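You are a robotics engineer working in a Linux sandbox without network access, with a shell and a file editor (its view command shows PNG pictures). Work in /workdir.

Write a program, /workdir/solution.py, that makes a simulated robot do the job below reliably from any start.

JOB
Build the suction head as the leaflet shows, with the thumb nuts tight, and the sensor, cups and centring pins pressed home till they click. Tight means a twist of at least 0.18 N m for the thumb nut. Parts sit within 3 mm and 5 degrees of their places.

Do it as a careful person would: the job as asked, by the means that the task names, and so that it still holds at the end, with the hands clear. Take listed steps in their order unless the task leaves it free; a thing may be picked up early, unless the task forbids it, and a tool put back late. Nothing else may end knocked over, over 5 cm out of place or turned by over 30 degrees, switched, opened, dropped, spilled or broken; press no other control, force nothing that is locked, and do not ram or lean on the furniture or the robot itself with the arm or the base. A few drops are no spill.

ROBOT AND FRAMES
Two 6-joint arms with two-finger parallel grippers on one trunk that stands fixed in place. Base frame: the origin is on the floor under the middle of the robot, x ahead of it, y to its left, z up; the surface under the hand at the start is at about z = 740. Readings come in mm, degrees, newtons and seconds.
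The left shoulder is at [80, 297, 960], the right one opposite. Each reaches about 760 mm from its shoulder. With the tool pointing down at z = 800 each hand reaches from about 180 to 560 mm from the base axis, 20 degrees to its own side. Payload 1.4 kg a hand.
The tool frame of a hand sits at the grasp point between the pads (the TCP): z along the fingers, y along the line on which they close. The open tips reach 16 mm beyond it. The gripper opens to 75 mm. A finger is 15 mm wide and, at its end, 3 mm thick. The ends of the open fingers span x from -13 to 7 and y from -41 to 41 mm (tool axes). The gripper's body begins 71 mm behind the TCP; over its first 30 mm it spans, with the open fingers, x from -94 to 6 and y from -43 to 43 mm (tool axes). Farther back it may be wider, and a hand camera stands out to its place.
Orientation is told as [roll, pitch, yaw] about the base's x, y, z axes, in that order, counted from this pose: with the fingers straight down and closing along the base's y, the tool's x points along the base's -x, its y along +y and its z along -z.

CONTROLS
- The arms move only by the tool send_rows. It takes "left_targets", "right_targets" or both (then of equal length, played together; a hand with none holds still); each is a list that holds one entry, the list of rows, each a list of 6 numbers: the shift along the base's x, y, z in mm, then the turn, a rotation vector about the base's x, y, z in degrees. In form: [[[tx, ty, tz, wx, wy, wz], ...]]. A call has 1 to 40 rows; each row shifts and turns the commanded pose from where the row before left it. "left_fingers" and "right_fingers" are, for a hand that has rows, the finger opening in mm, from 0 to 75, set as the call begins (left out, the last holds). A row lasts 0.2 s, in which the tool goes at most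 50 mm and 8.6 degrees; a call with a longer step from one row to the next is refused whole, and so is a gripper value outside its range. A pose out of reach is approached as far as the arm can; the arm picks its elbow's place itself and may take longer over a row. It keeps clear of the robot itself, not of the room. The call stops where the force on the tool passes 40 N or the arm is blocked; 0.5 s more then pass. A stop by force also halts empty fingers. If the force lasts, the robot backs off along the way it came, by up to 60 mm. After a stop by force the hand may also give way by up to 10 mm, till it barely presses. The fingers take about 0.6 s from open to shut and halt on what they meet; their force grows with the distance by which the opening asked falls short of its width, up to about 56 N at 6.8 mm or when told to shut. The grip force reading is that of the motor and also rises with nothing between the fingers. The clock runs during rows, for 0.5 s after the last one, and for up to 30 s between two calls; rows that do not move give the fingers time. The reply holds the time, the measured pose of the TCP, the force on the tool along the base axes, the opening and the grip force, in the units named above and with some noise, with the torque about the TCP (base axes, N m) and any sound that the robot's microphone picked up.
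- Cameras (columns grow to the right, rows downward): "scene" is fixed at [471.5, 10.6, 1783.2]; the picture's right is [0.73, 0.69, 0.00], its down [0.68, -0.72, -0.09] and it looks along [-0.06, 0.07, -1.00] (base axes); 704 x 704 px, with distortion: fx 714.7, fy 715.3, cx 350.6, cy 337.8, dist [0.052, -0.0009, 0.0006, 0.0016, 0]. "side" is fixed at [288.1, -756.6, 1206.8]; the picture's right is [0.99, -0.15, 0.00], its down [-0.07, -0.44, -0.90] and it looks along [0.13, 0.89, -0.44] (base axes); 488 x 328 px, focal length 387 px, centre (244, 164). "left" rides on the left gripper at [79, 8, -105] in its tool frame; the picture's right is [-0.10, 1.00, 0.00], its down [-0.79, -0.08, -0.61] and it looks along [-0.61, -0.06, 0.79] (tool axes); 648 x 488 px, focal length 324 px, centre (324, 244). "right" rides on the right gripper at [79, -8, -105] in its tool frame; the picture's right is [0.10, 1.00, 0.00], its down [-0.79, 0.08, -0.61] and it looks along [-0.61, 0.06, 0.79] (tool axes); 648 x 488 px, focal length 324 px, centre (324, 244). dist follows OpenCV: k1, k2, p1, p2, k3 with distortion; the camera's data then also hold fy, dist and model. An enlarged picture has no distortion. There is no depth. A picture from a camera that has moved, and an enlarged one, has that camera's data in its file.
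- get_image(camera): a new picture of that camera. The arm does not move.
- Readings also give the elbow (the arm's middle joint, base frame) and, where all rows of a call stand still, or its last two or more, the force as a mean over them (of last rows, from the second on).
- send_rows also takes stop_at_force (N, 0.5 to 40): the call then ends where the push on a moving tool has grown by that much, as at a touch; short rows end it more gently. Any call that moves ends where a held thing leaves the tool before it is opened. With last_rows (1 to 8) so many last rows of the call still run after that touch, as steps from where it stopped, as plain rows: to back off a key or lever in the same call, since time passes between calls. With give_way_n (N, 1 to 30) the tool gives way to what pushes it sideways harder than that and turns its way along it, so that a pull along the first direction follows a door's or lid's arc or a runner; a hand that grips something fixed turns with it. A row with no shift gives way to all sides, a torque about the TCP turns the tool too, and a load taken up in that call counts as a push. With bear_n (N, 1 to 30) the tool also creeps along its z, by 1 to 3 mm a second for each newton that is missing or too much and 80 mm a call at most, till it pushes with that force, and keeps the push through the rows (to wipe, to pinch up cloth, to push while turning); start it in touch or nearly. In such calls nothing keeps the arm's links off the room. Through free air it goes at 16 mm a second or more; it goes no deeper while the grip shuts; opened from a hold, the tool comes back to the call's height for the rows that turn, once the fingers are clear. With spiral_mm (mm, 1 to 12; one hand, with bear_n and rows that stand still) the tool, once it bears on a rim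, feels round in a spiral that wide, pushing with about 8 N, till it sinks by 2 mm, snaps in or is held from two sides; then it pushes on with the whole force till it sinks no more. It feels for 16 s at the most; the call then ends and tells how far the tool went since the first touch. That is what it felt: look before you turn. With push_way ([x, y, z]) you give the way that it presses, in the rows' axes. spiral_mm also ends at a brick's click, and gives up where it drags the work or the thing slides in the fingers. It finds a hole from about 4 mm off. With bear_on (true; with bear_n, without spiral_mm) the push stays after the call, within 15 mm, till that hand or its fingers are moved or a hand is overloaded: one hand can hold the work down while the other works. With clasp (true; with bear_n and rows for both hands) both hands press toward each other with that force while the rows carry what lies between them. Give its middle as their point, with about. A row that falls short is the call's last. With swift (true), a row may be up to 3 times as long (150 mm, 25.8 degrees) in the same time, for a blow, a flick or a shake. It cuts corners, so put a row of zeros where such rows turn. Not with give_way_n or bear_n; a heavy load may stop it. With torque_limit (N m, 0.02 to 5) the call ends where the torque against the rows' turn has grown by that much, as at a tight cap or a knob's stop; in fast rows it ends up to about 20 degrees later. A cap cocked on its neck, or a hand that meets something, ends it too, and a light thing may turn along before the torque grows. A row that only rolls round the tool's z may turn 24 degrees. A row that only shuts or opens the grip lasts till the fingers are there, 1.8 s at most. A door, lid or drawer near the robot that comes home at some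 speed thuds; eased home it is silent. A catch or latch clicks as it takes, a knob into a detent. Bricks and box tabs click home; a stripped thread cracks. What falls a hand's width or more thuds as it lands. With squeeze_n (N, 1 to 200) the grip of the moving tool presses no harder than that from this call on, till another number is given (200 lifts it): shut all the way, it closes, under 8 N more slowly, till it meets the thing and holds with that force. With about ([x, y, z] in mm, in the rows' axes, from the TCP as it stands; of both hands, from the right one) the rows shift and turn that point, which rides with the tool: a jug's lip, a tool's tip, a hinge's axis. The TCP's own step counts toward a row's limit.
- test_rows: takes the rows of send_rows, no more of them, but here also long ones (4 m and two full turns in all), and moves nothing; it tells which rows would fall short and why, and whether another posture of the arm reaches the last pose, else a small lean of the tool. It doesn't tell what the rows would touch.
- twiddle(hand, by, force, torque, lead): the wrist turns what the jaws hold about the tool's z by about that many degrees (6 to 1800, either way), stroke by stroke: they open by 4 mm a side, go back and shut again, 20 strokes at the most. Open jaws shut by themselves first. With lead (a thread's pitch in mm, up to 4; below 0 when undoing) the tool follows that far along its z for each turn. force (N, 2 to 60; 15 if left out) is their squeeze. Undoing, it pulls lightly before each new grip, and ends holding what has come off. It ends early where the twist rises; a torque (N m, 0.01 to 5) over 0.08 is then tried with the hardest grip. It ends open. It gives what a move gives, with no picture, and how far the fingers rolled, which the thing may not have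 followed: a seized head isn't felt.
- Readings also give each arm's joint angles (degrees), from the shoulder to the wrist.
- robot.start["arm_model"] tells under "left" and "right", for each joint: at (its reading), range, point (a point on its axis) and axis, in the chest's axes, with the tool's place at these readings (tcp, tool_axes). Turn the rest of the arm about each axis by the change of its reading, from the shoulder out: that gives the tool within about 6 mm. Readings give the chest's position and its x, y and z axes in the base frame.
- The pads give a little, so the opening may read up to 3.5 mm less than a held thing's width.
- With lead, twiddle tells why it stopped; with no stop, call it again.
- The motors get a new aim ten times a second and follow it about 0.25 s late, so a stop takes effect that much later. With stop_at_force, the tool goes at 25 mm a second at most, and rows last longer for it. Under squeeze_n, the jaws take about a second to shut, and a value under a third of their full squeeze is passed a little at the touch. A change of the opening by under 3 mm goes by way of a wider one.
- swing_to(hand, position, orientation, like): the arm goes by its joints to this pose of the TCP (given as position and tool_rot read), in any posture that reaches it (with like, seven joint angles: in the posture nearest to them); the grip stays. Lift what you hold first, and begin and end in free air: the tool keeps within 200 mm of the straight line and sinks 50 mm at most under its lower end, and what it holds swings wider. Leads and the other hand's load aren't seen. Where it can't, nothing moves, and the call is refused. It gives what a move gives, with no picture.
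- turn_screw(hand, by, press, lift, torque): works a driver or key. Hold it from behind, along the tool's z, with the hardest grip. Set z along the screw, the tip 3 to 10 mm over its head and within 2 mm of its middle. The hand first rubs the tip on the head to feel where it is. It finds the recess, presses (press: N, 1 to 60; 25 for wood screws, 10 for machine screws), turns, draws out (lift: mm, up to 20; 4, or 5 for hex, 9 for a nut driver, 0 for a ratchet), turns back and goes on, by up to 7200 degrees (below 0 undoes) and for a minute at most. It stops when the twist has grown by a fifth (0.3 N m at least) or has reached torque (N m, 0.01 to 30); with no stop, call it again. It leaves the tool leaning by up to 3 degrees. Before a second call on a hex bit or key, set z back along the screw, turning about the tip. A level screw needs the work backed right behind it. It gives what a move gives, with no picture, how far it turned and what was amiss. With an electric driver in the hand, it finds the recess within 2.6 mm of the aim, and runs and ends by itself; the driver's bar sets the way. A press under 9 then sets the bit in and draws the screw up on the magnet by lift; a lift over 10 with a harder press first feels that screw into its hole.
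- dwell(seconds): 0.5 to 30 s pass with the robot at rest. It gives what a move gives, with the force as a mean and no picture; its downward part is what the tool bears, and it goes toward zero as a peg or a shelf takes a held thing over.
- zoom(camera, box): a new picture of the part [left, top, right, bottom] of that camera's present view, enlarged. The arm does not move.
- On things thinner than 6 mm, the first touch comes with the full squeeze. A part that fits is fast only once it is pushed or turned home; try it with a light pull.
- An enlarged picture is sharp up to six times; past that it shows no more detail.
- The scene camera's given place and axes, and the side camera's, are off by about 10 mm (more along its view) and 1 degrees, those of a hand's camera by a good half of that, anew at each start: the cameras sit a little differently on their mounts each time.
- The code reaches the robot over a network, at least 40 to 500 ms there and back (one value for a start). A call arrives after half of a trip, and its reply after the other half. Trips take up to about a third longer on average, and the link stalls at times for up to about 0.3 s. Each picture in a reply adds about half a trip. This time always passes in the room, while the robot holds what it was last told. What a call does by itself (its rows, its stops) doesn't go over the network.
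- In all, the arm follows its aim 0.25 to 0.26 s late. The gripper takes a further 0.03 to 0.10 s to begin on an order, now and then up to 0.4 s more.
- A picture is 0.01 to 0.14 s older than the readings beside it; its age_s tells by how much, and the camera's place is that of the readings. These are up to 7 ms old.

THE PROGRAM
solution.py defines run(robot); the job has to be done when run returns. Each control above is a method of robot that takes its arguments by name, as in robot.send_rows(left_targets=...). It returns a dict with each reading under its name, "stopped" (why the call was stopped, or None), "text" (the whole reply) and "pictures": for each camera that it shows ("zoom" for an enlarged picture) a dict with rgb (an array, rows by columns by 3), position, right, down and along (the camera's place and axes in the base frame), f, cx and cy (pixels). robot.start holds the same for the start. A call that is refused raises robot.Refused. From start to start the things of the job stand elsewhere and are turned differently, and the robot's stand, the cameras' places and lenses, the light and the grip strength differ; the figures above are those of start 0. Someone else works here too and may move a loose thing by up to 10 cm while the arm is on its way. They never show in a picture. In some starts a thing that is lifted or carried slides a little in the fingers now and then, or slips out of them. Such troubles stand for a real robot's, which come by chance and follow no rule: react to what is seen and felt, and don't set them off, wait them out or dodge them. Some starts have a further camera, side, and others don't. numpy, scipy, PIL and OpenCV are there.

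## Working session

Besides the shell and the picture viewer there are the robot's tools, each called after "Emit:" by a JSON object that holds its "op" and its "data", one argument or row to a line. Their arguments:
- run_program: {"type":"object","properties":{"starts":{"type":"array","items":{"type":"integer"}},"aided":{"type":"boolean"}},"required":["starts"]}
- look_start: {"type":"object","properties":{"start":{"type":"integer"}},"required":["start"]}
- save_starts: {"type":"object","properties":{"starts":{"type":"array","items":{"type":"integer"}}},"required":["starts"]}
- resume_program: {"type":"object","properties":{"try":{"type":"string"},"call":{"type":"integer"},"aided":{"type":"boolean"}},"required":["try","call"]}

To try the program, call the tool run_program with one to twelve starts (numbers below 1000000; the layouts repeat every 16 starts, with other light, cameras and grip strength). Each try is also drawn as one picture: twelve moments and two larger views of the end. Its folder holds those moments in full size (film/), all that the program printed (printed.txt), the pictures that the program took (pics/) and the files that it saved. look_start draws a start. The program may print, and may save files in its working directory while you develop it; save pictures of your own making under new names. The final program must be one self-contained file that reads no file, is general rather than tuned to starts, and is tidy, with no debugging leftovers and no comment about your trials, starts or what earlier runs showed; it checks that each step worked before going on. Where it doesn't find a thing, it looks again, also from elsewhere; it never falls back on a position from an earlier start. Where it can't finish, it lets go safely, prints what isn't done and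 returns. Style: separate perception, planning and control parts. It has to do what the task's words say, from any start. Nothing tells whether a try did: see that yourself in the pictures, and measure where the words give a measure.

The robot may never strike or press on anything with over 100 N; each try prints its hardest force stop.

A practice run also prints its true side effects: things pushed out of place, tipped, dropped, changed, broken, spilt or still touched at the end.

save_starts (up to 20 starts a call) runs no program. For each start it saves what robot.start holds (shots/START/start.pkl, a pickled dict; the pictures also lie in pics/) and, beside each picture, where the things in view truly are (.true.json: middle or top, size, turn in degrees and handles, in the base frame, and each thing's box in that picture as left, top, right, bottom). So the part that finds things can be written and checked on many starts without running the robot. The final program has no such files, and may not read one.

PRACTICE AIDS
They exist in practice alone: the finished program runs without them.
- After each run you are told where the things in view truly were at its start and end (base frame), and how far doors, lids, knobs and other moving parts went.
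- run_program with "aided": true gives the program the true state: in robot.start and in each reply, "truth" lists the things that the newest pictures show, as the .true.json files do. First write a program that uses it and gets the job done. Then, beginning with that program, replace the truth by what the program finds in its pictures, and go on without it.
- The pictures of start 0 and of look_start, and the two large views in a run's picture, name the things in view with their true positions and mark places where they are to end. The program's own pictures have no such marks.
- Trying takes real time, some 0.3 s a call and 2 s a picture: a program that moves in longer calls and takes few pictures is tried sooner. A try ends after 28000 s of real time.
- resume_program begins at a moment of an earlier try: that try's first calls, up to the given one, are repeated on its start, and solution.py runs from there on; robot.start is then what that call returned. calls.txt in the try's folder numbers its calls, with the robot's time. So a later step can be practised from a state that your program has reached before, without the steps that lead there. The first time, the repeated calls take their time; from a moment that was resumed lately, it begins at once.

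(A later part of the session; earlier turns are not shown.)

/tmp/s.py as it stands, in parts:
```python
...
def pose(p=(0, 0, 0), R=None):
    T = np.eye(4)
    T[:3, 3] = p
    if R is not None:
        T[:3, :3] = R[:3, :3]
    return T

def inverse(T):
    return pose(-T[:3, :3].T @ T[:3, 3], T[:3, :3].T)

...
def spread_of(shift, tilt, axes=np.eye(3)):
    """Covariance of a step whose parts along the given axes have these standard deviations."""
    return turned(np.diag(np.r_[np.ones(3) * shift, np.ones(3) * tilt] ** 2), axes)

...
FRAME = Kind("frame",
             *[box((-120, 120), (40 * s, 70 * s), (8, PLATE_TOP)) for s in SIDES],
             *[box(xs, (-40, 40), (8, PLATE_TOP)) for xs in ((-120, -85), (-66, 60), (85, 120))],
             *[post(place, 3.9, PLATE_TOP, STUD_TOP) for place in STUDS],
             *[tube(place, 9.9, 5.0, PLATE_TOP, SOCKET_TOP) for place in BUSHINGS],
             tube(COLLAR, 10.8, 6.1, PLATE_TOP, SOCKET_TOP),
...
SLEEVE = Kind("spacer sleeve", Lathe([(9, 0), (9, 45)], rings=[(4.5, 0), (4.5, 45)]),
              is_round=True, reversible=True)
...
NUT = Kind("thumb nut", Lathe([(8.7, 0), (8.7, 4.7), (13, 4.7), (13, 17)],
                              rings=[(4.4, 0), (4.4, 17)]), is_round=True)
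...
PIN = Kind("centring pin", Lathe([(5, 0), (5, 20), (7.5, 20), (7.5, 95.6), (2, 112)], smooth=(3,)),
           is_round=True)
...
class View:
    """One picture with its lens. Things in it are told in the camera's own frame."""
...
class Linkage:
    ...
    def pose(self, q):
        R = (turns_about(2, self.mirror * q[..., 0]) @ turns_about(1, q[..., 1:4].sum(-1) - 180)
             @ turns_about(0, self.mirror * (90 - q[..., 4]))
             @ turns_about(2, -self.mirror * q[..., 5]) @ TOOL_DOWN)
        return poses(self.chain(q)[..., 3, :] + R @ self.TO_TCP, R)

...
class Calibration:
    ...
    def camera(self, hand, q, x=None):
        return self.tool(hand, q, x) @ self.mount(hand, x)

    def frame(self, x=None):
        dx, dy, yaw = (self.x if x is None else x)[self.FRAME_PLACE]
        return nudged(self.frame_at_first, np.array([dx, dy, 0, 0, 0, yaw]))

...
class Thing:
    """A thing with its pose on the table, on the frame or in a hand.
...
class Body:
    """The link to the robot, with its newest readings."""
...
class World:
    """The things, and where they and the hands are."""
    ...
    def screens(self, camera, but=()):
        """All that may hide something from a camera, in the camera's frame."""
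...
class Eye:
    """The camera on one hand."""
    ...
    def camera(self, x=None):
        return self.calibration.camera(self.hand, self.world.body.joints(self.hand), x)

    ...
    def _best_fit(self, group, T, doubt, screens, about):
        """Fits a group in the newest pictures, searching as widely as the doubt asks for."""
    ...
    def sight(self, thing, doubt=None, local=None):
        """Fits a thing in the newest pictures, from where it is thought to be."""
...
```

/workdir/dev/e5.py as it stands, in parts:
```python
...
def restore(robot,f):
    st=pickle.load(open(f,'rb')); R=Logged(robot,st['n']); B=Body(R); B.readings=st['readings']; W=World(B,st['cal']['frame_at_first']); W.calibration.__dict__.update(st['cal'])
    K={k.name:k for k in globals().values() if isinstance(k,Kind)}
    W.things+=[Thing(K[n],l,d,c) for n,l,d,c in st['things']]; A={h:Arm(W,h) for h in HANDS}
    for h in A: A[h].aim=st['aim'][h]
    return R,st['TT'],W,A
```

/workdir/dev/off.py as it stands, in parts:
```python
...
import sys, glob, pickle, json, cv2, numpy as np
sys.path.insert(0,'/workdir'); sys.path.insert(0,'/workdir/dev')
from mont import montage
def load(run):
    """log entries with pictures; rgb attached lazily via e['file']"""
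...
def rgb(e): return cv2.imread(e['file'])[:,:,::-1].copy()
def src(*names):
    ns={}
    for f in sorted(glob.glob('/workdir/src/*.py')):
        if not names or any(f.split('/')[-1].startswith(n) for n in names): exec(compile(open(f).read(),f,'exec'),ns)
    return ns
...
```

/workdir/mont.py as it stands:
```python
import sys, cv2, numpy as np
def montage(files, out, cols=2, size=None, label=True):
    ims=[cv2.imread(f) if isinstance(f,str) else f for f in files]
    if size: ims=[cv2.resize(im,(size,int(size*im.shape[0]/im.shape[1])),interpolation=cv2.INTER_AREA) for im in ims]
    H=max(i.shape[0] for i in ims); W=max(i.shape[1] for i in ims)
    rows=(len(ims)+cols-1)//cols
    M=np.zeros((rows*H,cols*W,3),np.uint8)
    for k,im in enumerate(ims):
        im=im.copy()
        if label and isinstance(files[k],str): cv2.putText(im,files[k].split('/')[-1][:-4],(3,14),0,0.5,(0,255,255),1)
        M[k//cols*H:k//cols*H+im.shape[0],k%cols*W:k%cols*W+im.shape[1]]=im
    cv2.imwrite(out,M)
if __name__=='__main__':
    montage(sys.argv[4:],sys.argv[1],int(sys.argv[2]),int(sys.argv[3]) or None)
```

View /workdir/v/a.png

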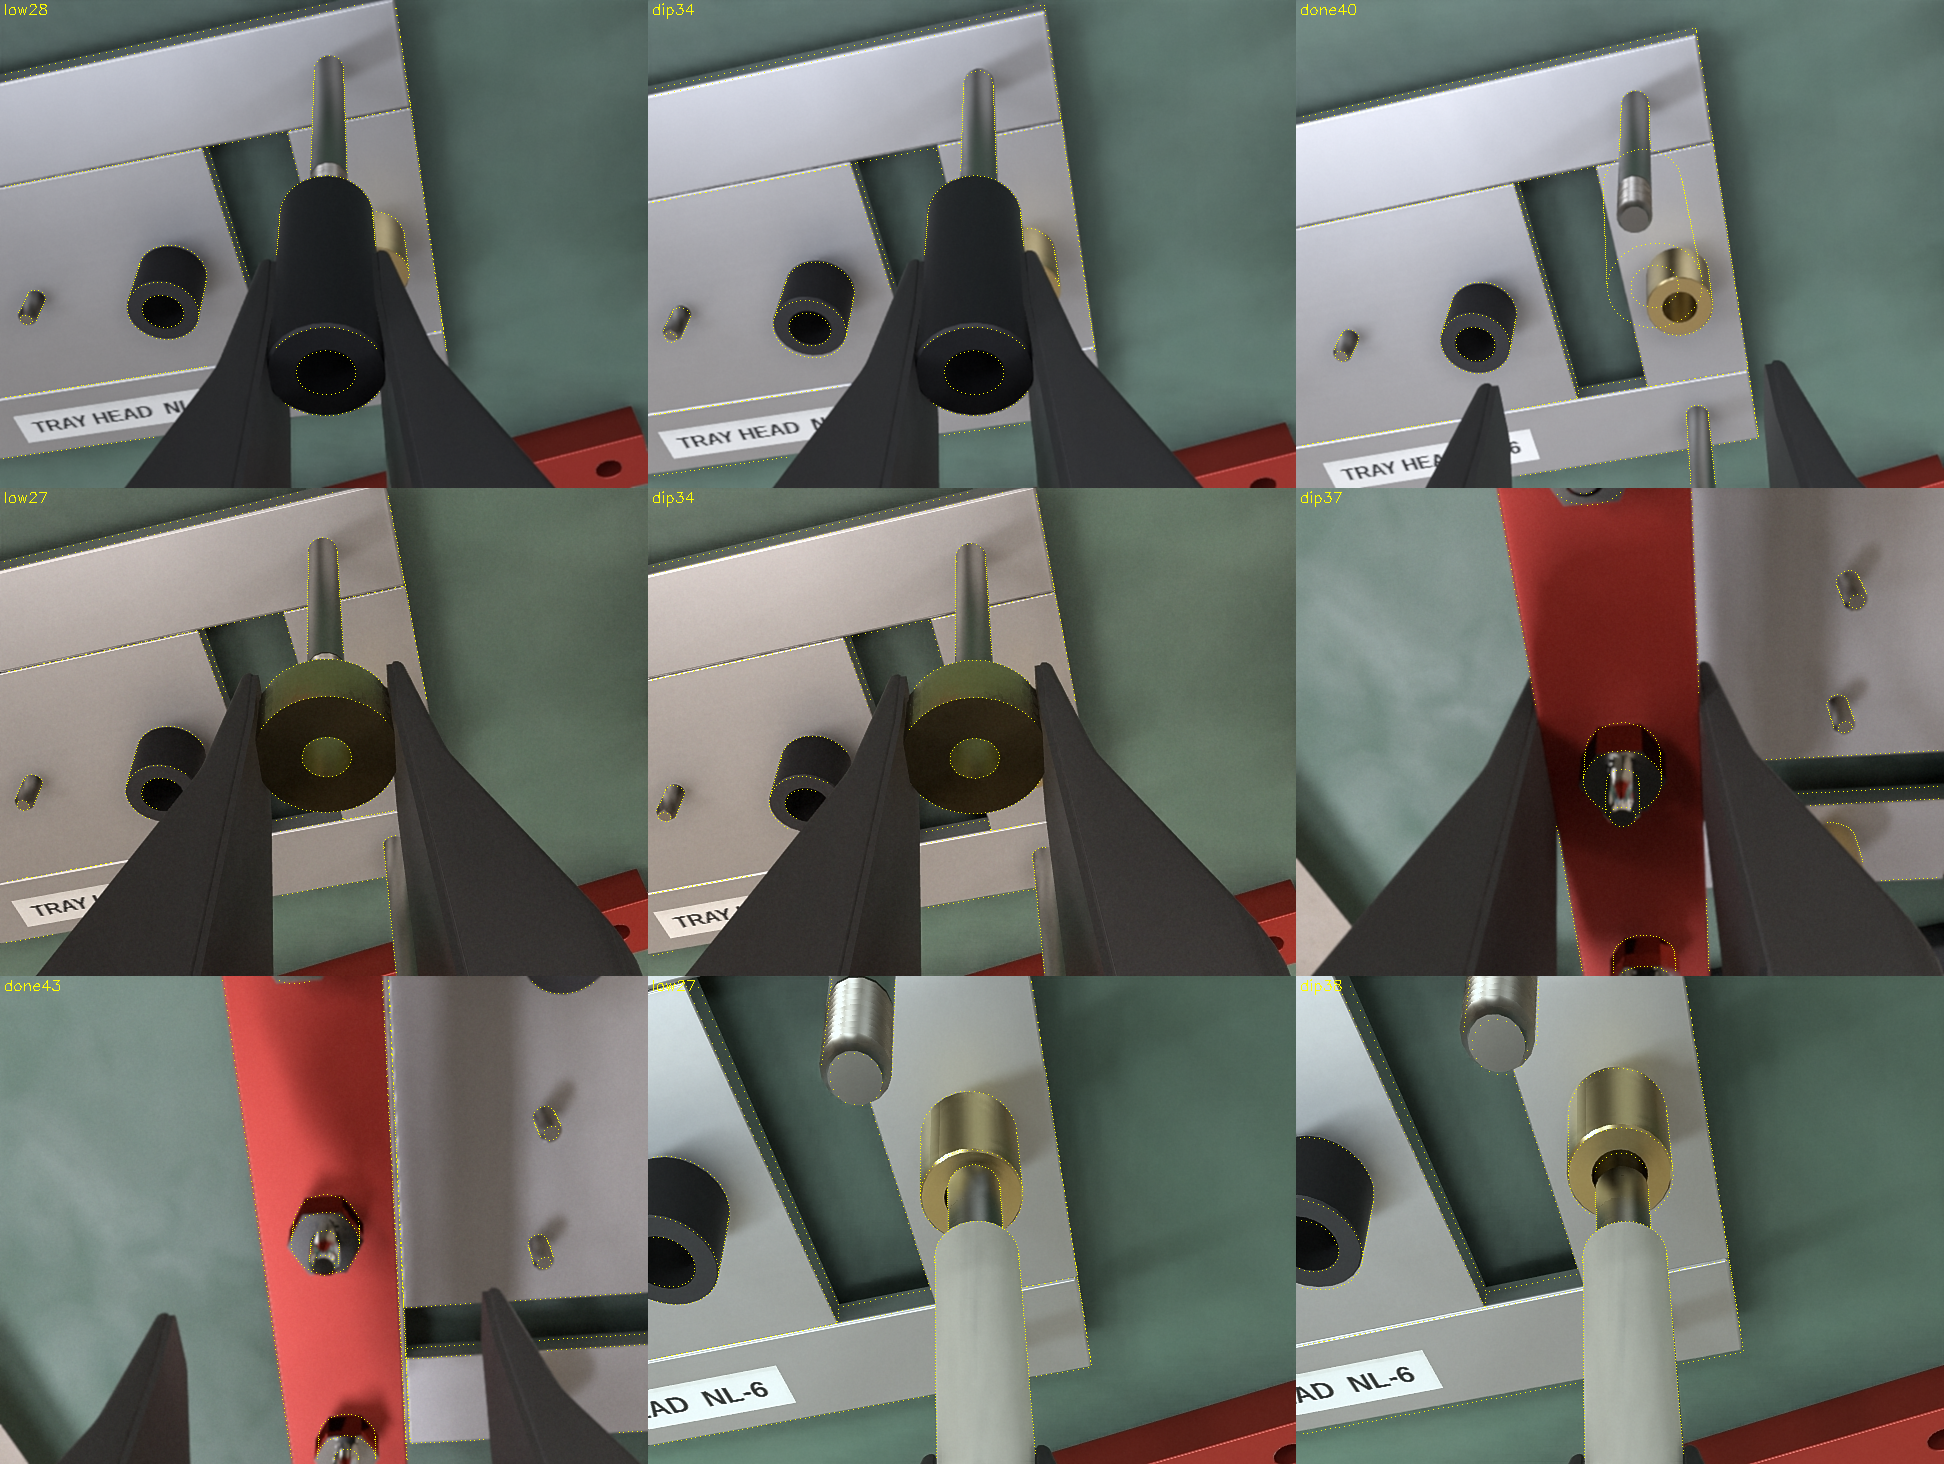

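```bash
cd /workdir; ls runs/011_start32/pics | grep png | tr '\n' ' '; ls runs/011_start32/film; python3 - <<'E'
import sys; sys.path.insert(0,'dev')
from off import *
import cv2
L,P=load('011_start32')
for e in P: print(e['n'],e['file'][-13:],end='; ')
E
```

```text
000_left.png 000_right.png 000_scene.png 000_side.png 004_left.png 006_left.png 009_left.png 012_left.png 013_zoom.png 023_left.png 024_zoom.png 029_left.png 030_zoom.png 032_left.png 033_zoom.png 044_left.png 045_zoom.png 051_left.png 052_zoom.png 056_right.png 059_right.png 062_right.png 065_right.png 066_zoom.png 076_right.png 077_zoom.png 082_right.png 083_zoom.png 086_right.png 087_zoom.png 00_0s.png
01_15s.png
02_21s.png
03_33s.png
04_38s.png
05_49s.png
06_55s.png
07_70s.png
08_79s.png
09_91s.png
10_98s.png
11_108s.png
3 /004_left.png; 5 /006_left.png; 7 /009_left.png; 10 /012_left.png; 11 /013_zoom.png; 19 /023_left.png; 20 /024_zoom.png; 24 /029_left.png; 25 /030_zoom.png; 27 /032_left.png; 28 /033_zoom.png; 36 /044_left.png; 37 /045_zoom.png; 42 /051_left.png; 43 /052_zoom.png; 46 056_right.png; 48 059_right.png; 50 062_right.png; 53 065_right.png; 54 /066_zoom.png; 62 076_right.png; 63 /077_zoom.png; 67 082_right.png; 68 /083_zoom.png; 70 086_right.png; 71 /087_zoom.png; 
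```

```bash
cd /workdir; python3 - <<'E'
import cv2
from mont import montage
p='runs/011_start32/pics/'
ims=[cv2.imread(p+f) for f in('032_left.png','051_left.png','056_right.png','062_right.png')]+[cv2.imread('runs/011_start48/pics/'+f) for f in('045_left.png','046_zoom.png')]
montage(ims,'v/a.png',3)
E
```

```text
(no output)
```

View /workdir/v/a.png

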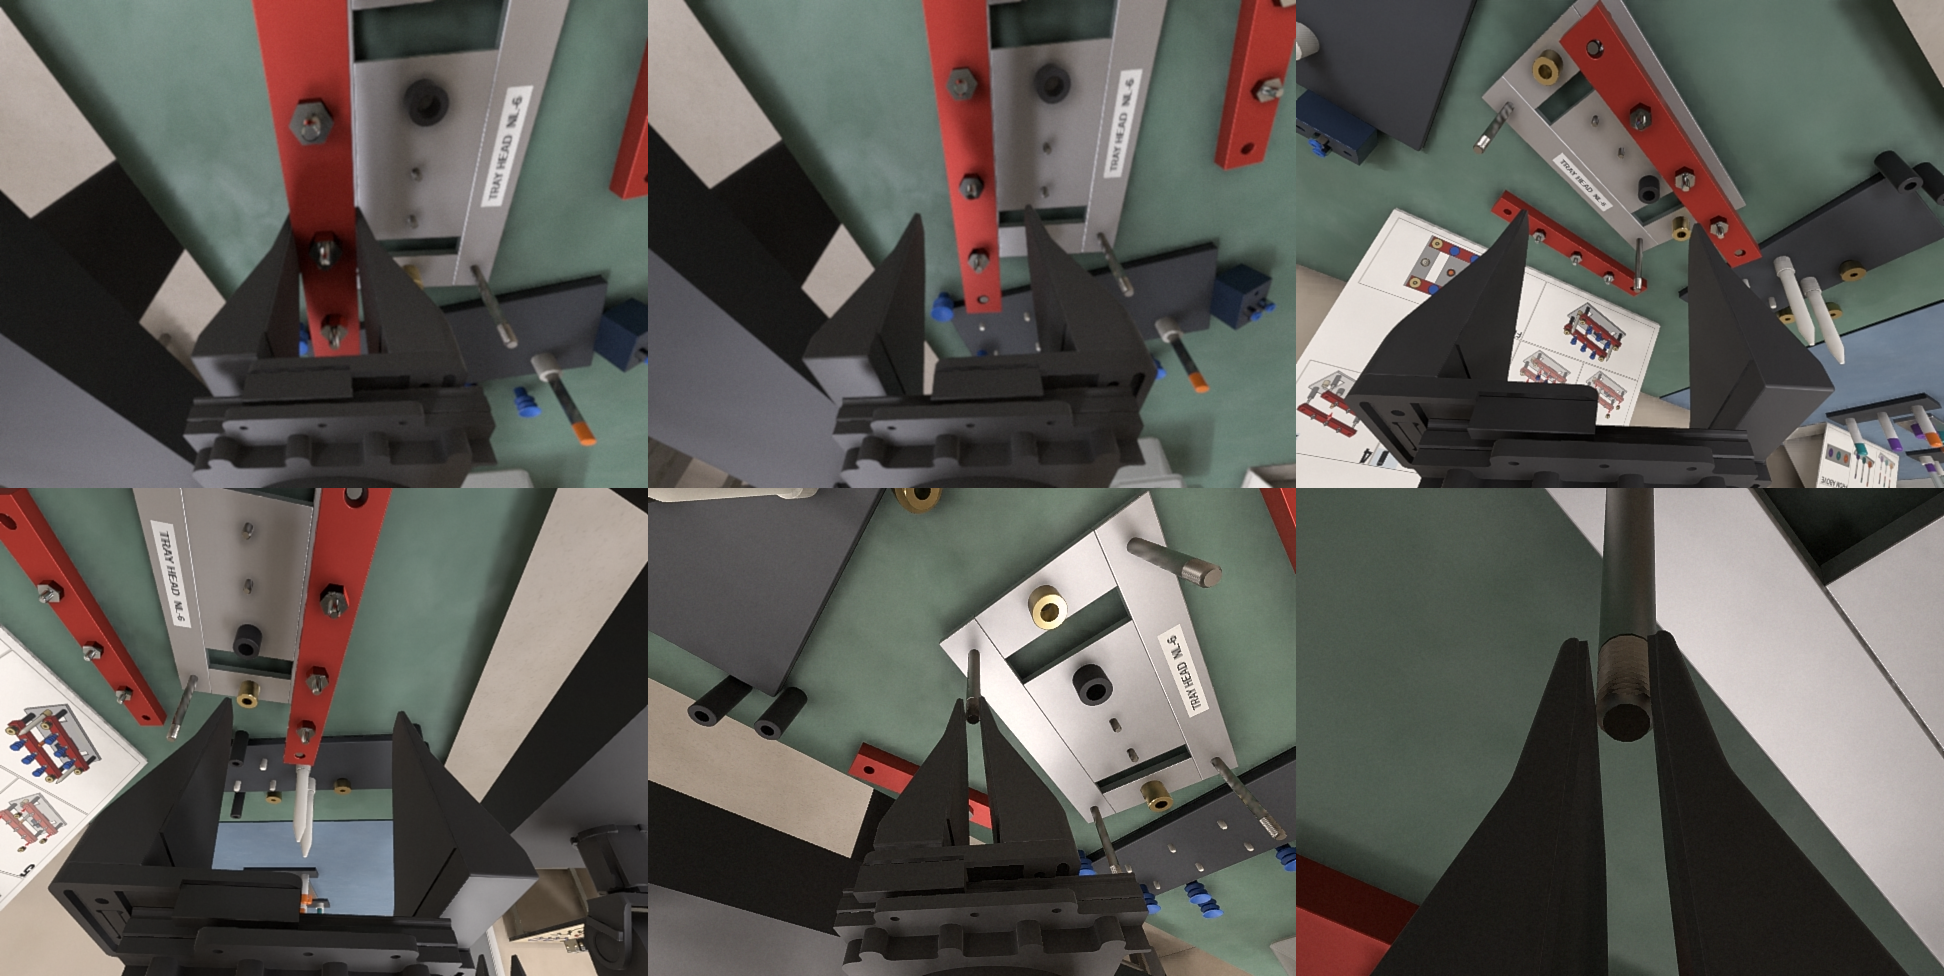

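```bash
cd /workdir; cat > dev/t_rel.py <<'E'
import sys; sys.path.insert(0,'/workdir/dev')
from off import *
globals().update(src())
np.set_printoptions(suppress=True,linewidth=200,precision=2)
class Fake:
    def __init__(s): s.start={}
def replay(run,state,ns,kind,hand,seat,local=None):
    L,P=load(run); st=pickle.load(open(f'/workdir/runs/{run}/state{state}.pkl','rb'))
    B=Body(Fake()); W=World(B,st['cal']['frame_at_first']); W.calibration.__dict__.update(st['cal']); eye=Eye(W,hand)
    th=Thing(kind,local if local is not None else st['things'][-1][1],spread_of(2,3),hand); W.things.append(th)
    for n in ns:
        for e in L[:n]: B.readings.update(e['r'])
        eye.views=[View(dict(e['pic'],rgb=rgb(e))) for e in P if e['n'] in(n-1,n)]
        f=eye.sight(th); th.local=f.local; before=(inverse(W.calibration.frame())@W.pose(th))[:3,3]-seat
        T=inverse(eye.camera())@W.calibration.frame(); g=eye._best_fit([(FRAME.shape,np.eye(4))],T,spread_of(3,1),W.screens(eye.camera(),[W.frame]),T[:3,3])
        rel=inverse(g.T)@f.T
        print(run,n,'model',before,'seen',rel[:3,3]-seat,'tilt',rel[:2,2]*57,'local',f.local[:3,3],round(f.support,2),round(g.support,2))
D=lambda z:pose([0,0,z],np.diag([1,-1,-1.]))
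replay('011_start48',34,(20,24,27,34),NUT,'left',[100,55,90])
replay('011_start16',40,(20,25,28,34),SLEEVE,'left',[100,55,90],D(37))
replay('011_start64',38,(27,38),PIN,'left',[102.5,0,34])
E
python3 dev/t_rel.py
```

```text
011_start48 20 model [ 3.52 -3.14  9.77] seen [ 3.68 -2.84  9.97] tilt [0.22 0.04] local [-4.82 -0.34 20.98] 0.85 0.8
011_start48 24 model [ 0.7  -0.38 10.01] seen [ 0.37 -0.57  9.68] tilt [-0.15 -0.12] local [-4.64 -0.36 20.76] 0.81 0.8
011_start48 27 model [-0.01  1.9   0.95] seen [0.07 1.66 0.88] tilt [-0.09 -0.4 ] local [-4.82 -0.36 20.93] 0.82 0.8
011_start48 34 model [-0.23  0.66 -4.21] seen [-0.17  0.6  -4.08] tilt [-0.2  -0.61] local [-4.78 -0.35 20.88] 0.84 0.79
011_start16 20 model [ 0.58 -1.68  6.1 ] seen [ 2.22 -1.53  6.23] tilt [ 0.27 -1.84] local [ 1.01  0.14 38.93] 0.79 0.79
011_start16 25 model [-0.08  0.36  8.89] seen [2.1  0.57 8.93] tilt [ 0.28 -0.36] local [ 0.92  0.09 38.99] 0.78 0.78
011_start16 28 model [-2.3   1.17  2.16] seen [-0.15  1.31  2.39] tilt [ 0.05 -0.66] local [ 0.87  0.09 39.1 ] 0.77 0.78
011_start16 34 model [-2.39  2.21 -3.73] seen [-0.52  2.01 -3.49] tilt [ 0.13 -1.19] local [ 0.92  0.05 39.07] 0.78 0.77
011_start64 27 model [0.72 2.74 0.53] seen [0.97 2.52 0.81] tilt [-0.37 -0.99] local [29.32 -0.08 75.52] 0.79 0.76
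011_start64 38 model [-0.31 -2.23  0.08] seen [-0.14 -2.36  0.75] tilt [-0.32 -0.41] local [29.09 -0.08 75.81] 0.8 0.75
```

```bash
cd /workdir; cat > dev/t_gamma.py <<'E'
import sys; sys.path.insert(0,'/workdir/dev')
from off import *
from scipy.optimize import least_squares
from scipy.special import erf
globals().update(src())
np.set_printoptions(suppress=True,linewidth=200,precision=2)
def prof(f,x0,x1,y0,y1):
    im=cv2.imread(f)[y0:y1,x0:x1,1].astype(float); Yy,Xx=np.indices(im.shape); out=[]
    for g in(0.5,1,1.5,2.2,3):
        m=lambda p:(p[0]**g+(p[1]**g-p[0]**g)*.5*(1+erf((Xx-p[2]-p[3]*Yy)/p[4]/2**.5)))**(1/g)
        r=least_squares(lambda p:(m(np.r_[np.abs(p[:2]),p[2:]])-im).ravel(),[im[:,0].mean(),im[:,-1].mean(),im.shape[1]/2,0,1.2]); out.append((g,round(np.sqrt((r.fun**2).mean()),2),round(r.x[2],2),round(r.x[4],2)))
    print(f[-30:],r.x[:2],*[tuple(map(float,o)) for o in out])
L,P=load('011_start16')
e=[e for e in P if e['n']==28][0]; prof(e['file'],266,286,215,255)
e=[e for e in P if e['n']==27][0]; print(e['file'])
L,P=load('011_start48')
e=[e for e in P if e['n']==27][0]; prof(e['file'],262,284,345,380);  prof(e['file'],262,284,305,335)
for r in('011_start16','011_start32','011_start48','011_start64'):
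    L,P=load(r); print(r,[(e['n'],round(e['pic']['f'])) for e in P][:12])
E
python3 dev/t_gamma.py; python3 - <<'E'
import cv2
from mont import montage
import sys; sys.path.insert(0,'/workdir/dev')
from off import *
L,P=load('011_start16'); a=cv2.imread([e for e in P if e['n']==28][0]['file'])[150:430,240:420]; b=cv2.imread([e for e in P if e['n']==40][0]['file'])[150:250,300:380]
L,P=load('011_start64'); c=cv2.imread([e for e in P if e['n']==38][0]['file'])[0:280,140:420]
up=lambda im,k:cv2.resize(im,None,fx=k,fy=k,interpolation=cv2.INTER_CUBIC)
montage([up((255*(a/255.)**.6).astype('uint8'),3),up(b,8),up(c,3)],'/workdir/v/a.png',3)
E
```

```text
/011_start16/pics/034_zoom.png [74.57 45.29] (0.5, 4.25, 15.14, 1.72) (1.0, 4.26, 15.01, 1.7) (1.5, 4.27, 14.89, 1.68) (2.2, 4.28, 14.72, 1.66) (3.0, 4.29, 14.53, 1.63)
/workdir/runs/011_start16/pics/033_left.png
/011_start48/pics/033_zoom.png [ 41.89 144.6 ] (0.5, 13.65, 9.1, 0.18) (1.0, 13.65, 9.13, 0.18) (1.5, 13.65, 9.15, 0.17) (2.2, 13.65, 9.19, 0.17) (3.0, 13.65, 9.22, 0.16)
/011_start48/pics/033_zoom.png [41.66 34.53] (0.5, 9.67, 8.11, 0.11) (1.0, 9.67, 8.11, 0.11) (1.5, 9.71, 10.02, 0.15) (2.2, 9.67, 8.11, 0.11) (3.0, 9.67, 8.1, 0.11)
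011_start16 [(3, 324), (5, 324), (7, 324), (10, 324), (11, 1295), (19, 324), (20, 819), (24, 324), (25, 827), (27, 324), (28, 829), (33, 324)]
011_start32 [(3, 324), (5, 324), (7, 324), (10, 324), (11, 485), (19, 324), (20, 813), (24, 324), (25, 827), (27, 324), (28, 485), (36, 324)]
011_start48 [(3, 324), (5, 324), (7, 324), (10, 324), (11, 1295), (19, 324), (20, 850), (23, 324), (24, 846), (26, 324), (27, 841), (33, 324)]
011_start64 [(3, 324), (5, 324), (7, 324), (10, 324), (11, 699), (18, 324), (19, 903), (23, 324), (24, 914), (26, 324), (27, 916), (37, 324)]
```

View /workdir/v/a.png

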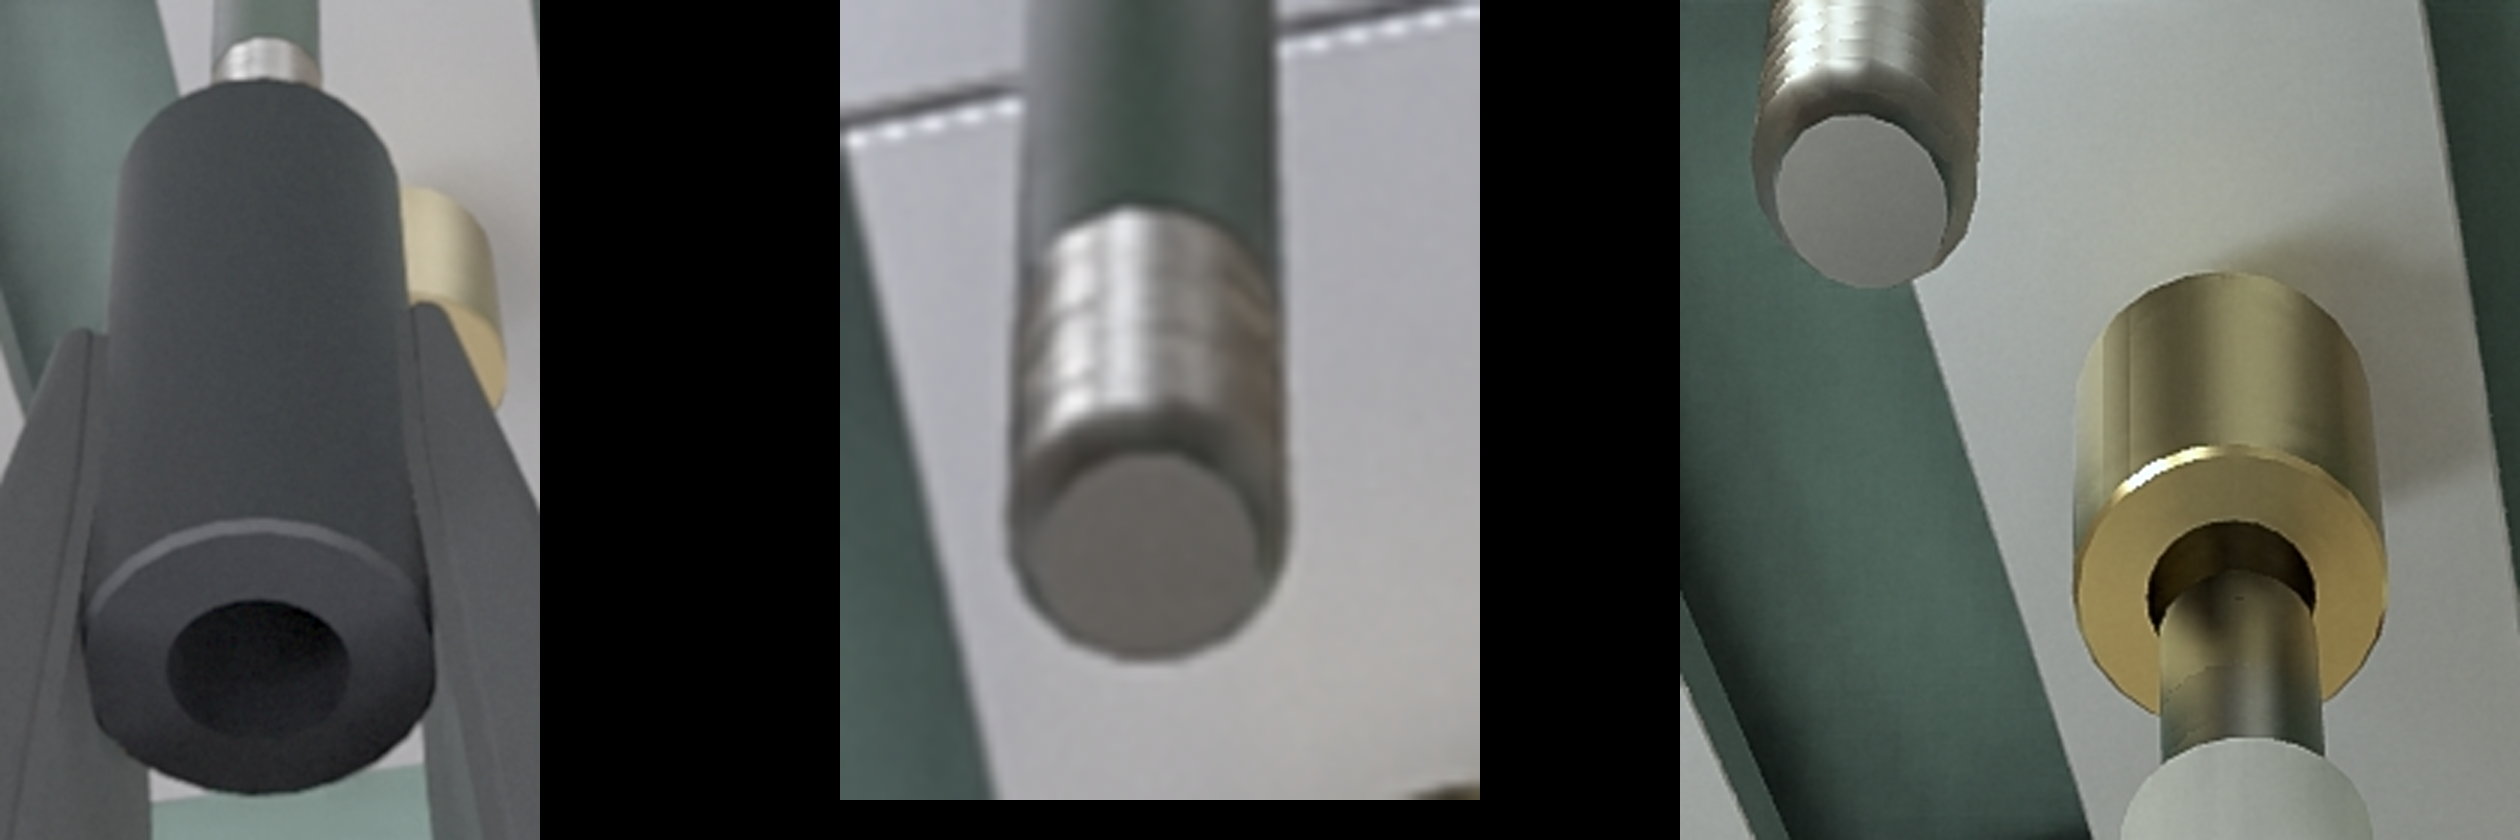

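```bash
cd /workdir; cat dev/bundle.py dev/m_parts.py; python3 - <<'E'
import sys; sys.path.insert(0,'/workdir/dev')
from off import *
for r in('004_start0','004_start14','004_start15'):
    L,P=load(r); print(r,' '.join('%d:%s%d'%(k,e['cam'][0],e['pic']['f']) for k,e in enumerate(P)))
E
```

```text
"""fit shape dimensions + per-group poses to many views (dev only)"""
import numpy as np, math
def bundle(G,make,par,groups,free=None,reaches=(6,4,3,3,3),prior=3.0,quiet=False):
    """make(par,info)->[(shape,at)]; groups: dict(T,spread,views=[(view,info)],screens)"""
    globals().update({k:G[k] for k in ('inverse','apply','nudged','edge_candidates','step_between')})
    par=dict(par); free=free or list(par); n=len(free); p0=dict(par)
    for g in groups: g.setdefault('T0',g['T'].copy())
    for reach in reaches:
        H=np.zeros((n+6*len(groups),)*2); b=np.zeros(len(H)); sup=[]; res=[]
        cache={}
        for gi,g in enumerate(groups):
            T=g['T']; c=T[:3,3]; idx=np.r_[np.arange(n),n+6*gi+np.arange(6)]
            for view,info in g['views']:
                if info not in cache: cache[info]=[make(par,info)]+[make(dict(par,**{k:par[k]+1e-3}),info) for k in free]
                ms=cache[info]; things=ms[0]
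                for k,(shape,at) in enumerate(things):
                    S=T@at; eye=inverse(S)[:3,3]; step=4*max(np.linalg.norm(eye-shape.middle),60)/view.f
                    loc,tan=shape.edges(eye,step); pts=apply(S,loc)
                    keep=(pts[:,2]>25)&view.holds(view.project(pts))&~shape.hides(eye,loc)
                    for o,a in [(s,T@a) for j,(s,a) in enumerate(things) if j!=k]+list(g.get('screens',())):
                        B=inverse(a); keep&=~o.hides(B[:3,3],apply(B,pts),0.8)
                    if not keep.any(): continue
                    p=pts[keep]; px=view.project(p); al=view.project(p+0.01*tan[keep]@S[:3,:3].T)-px; al/=np.linalg.norm(al,axis=1,keepdims=True)+1e-12
                    nr=np.c_[-al[:,1],al[:,0]]
                    wh,wt=edge_candidates(view,px,nr,reach); sg=max(0.8,reach*0.3)
                    lk=wt*np.exp(-.5*(wh/sg)**2); tot=lk.sum(1); tr=tot/(tot+.15); miss=(lk*wh).sum(1)/(tot+1e-9)
                    sup.append(lk.max(1)); res.append(miss[tr>.6])
                    sl=np.c_[nr,-(p[:,:2]*nr).sum(1)/p[:,2]]*(view.f/p[:,2])[:,None]
                    Jp=[]
                    for m in ms[1:]:
                        sh2,at2=m[k]; l2,_=sh2.edges(eye,step)
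                        if len(l2)!=len(loc): Jp.append(np.zeros(len(p))); continue
                        d=(apply(T@at2,l2[keep])-p)/1e-3; d[np.linalg.norm(d,axis=1)>5]=0
                        Jp.append((d*sl).sum(1))
                    J=np.c_[np.array(Jp).T.reshape(len(p),n),sl,np.cross(p-c,sl)*math.pi/180]
                    Wt=J*(tr/4)[:,None]; H[np.ix_(idx,idx)]+=Wt.T@J; b[idx]+=Wt.T@miss
            Pi=np.linalg.inv(g['spread']); i6=idx[n:]; H[np.ix_(i6,i6)]+=Pi; b[i6]-=Pi@step_between(g['T0'],T)
        H[:n,:n]+=np.eye(n)/prior**2; b[:n]-=np.array([par[k]-p0[k] for k in free])/prior**2
        x=np.linalg.solve(H,b)
        for k,dx in zip(free,x): par[k]+=dx
        for gi,g in enumerate(groups): g['T']=nudged(g['T'],x[n+6*gi:n+6*gi+6])
    sd=np.sqrt(np.diag(np.linalg.inv(H))[:n])
    if not quiet: print('support %.2f rms %.2f'%(np.concatenate(sup).mean(),np.concatenate(res).std()),' '.join('%s=%.2f(%.2f)'%(k,par[k],s) for k,s in zip(free,sd)))
    return par
from common import *
def cup(p,i=None):
    return [(Shape(Lathe([(p['rn'],0),(p['rn'],p['zn']),(p['r1'],p['z1']),(p['w1'],p['y1']),(p['r2'],p['z2']),(p['w2'],p['y2']),(12,27.2),(12,28)],smooth=(1,3,5,6))),np.eye(4))]
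def nut(p,i=None):
    return [(Shape(Lathe([(p['rh'],0),(p['rh'],p['zh']),(13,p['zh']),(13,17)],rings=[(p['ri'],17),(p['ri'],0)])),np.eye(4))]
def sleeve(p,i=None):
    return [(Shape(Lathe([(p['r'],0),(p['r'],45)],rings=[(p['ri'],45)])),np.eye(4))]
def sensor(p,i=None):
    return [(Shape(Lathe([(p['r'],0),(p['r'],p['zc']),(p['r'],81.3),(p['r']-.7,82)],smooth=(2,)),Lathe([(p['hr'],0),(p['hr'],p['hh'])],rings=[(p['hi'],p['hh'])])),np.eye(4))]
def block(p,i=None):
    return [(Shape(box((-28,28),(-18,18),(0,p['h'])),*[Lathe([(p['hr'],p['h']-.01),(p['hr'],p['h'])],(x*p['hx'],0,0)) for x in(-1,1)],*[Lathe([(p['fr'],p['fz']),(p['fr'],41)],(0,y*p['fy'],0),rings=[(p['fi'],41)]) for y in(-1,1)],*[Lathe([(5.5,p['h']),(5.5,37)],(0,y*9,0),drawn=False) for y in(-1,1)]),np.eye(4))]
def rail(p,i=None):
    return [(Shape(box((-115,115),(-14,14),(0,p['h'])),*[Lathe([(p['hr'],p['h']-.01),(p['hr'],p['h'])],(x*p['hx'],0,0)) for x in(-1,1)],*[Lathe([(p['xr'],p['h']),(p['xr'],p['xz']),(p['br'],p['xz']),(p['br'],32),(p['br']-.7,33)],(x*p['bx'],0,0),smooth=(2,3)) for x in(-1,0,1)]),np.eye(4))]
M={'suction cup':(cup,dict(rn=6,zn=9,r1=10,z1=13,w1=7,y1=16.5,r2=10.5,z2=20,w2=7.5,y2=23)),'thumb nut':(nut,dict(rh=8,zh=6,ri=4.2)),'spacer sleeve':(sleeve,dict(r=9,ri=4.5)),
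'tray sensor':(sensor,dict(r=6,zc=70,hr=10,hh=20,hi=6.5)),'vacuum block':(block,dict(h=30,hr=3.3,hx=19,fr=4.5,fz=38,fy=9,fi=1.7)),'cup rail':(rail,dict(h=14,hr=4.5,hx=100,xr=8,xz=21,br=3,bx=55))}
runs={s:load(f'004_start{s}') for s in(0,14,15)}
tiles=[]
for name,(make,par) in M.items():
    if len(sys.argv)>1 and sys.argv[1] not in name: continue
    th=make(par); groups=[]
    for s,(L,P) in runs.items():
        for k,e in enumerate(P):
            if e['cam']=='scene' or e['pic']['f']<330: continue
            v=V(e); full=V(P[k-1])
            for t in find(s,name):
                if t['tilt']>3 and name!='vacuum block': continue
                Ws=[at(t)] if t['tilt']<3 else [pose(t['centre'],turn(t['tilt']*turn(a*Z)@X)@turn(t['yaw']*Z))@pose([0,0,-20.5]) for a in range(0,360,45)]
                c=apply(inverse(v.told)@Ws[0],th[0][0].middle)
                if c[2]<50 or not v.holds(v.project(c),10) or c[2]>260: continue
                sp=spread_of(10,3)
                f=max((fit([full],th,T,sp,reach=8) for W in Ws for T in search(full,th,inverse(v.told)@W,reach=35,rolls=(-4,0,4))),key=lambda f:f.support)
                f=fit([v],th,f.T,sp,reach=10)
                if f.support>.4 and f.count>30: groups.append(dict(T=f.T,spread=sp,views=[(v,0)]))
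    print(name,len(groups),end=' ')
    par=bundle(G,make,par,groups,reaches=(10,8,7,6,5,4,3,3,3))
    for g in sorted(groups,key=lambda g:g['T'][2,3])[:5]:
        v=g['views'][0][0]; im=draw(G,v,make(par),g['T'],s=2); u=(v.project(apply(g['T'],th[0][0].middle))*2).astype(int); r=330 if th[0][0].radius>30 else 150
        im=cv2.copyMakeBorder(im,400,400,400,400,0); u=np.clip(u,0,[1296,976]); tiles.append(cv2.resize(im[u[1]+400-r:u[1]+400+r,u[0]+400-r:u[0]+400+r],(330,330),interpolation=cv2.INTER_AREA))
montage(tiles,'/workdir/v/a.png',5)
004_start0 0:s714 1:s2364 2:s2359 3:s2361 4:r323 5:r323 6:r323 7:r323 8:r323 9:r323 10:r323 11:r323 12:r323 13:r323 14:r323 15:r323 16:r323 17:r323 18:r323 19:r807 20:r323 21:r810 22:r323 23:r810 24:r323 25:r807 26:r323 27:r810 28:r323 29:r810 30:r323 31:r810 32:l323 33:l323 34:l323 35:l323 36:l323 37:l323 38:l323 39:l323 40:l323 41:l323 42:l323 43:l323 44:l323 45:l323 46:l323 47:l647 48:l323 49:l647 50:l323 51:l647 52:l323 53:l647 54:l323 55:l647 56:l323 57:l647 58:s714
004_start14 0:s825 1:s2731 2:s2720 3:s2735 4:r323 5:r323 6:r323 7:r323 8:r323 9:r323 10:r323 11:r323 12:r323 13:r323 14:r323 15:r323 16:r323 17:r323 18:r323 19:r806 20:r323 21:r810 22:r323 23:r810 24:r323 25:r810 26:r323 27:r810 28:r323 29:r806 30:l323 31:l323 32:l323 33:l323 34:l323 35:l323 36:l323 37:l323 38:l323 39:l323 40:l323 41:l323 42:l323 43:l323 44:l323 45:l647 46:l323 47:l647 48:l323 49:l647 50:l323 51:l647 52:l323 53:l647 54:l323 55:l647 56:s825
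004_start15 0:s969 1:s3189 2:s3192 3:s3195 4:r323 5:r323 6:r323 7:r323 8:r323 9:r323 10:r323 11:r323 12:r323 13:r323 14:r323 15:r323 16:r323 17:r323 18:r323 19:r810 20:r323 21:r806 22:r323 23:r807 24:r323 25:r810 26:r323 27:r807 28:r323 29:r806 30:r323 31:r810 32:l323 33:l323 34:l323 35:l323 36:l323 37:l323 38:l323 39:l323 40:l323 41:l323 42:l323 43:l323 44:l323 45:l323 46:l323 47:l647 48:l323 49:l647 50:l323 51:l647 52:l323 53:l647 54:l323 55:l647 56:l323 57:l647 58:s969
```

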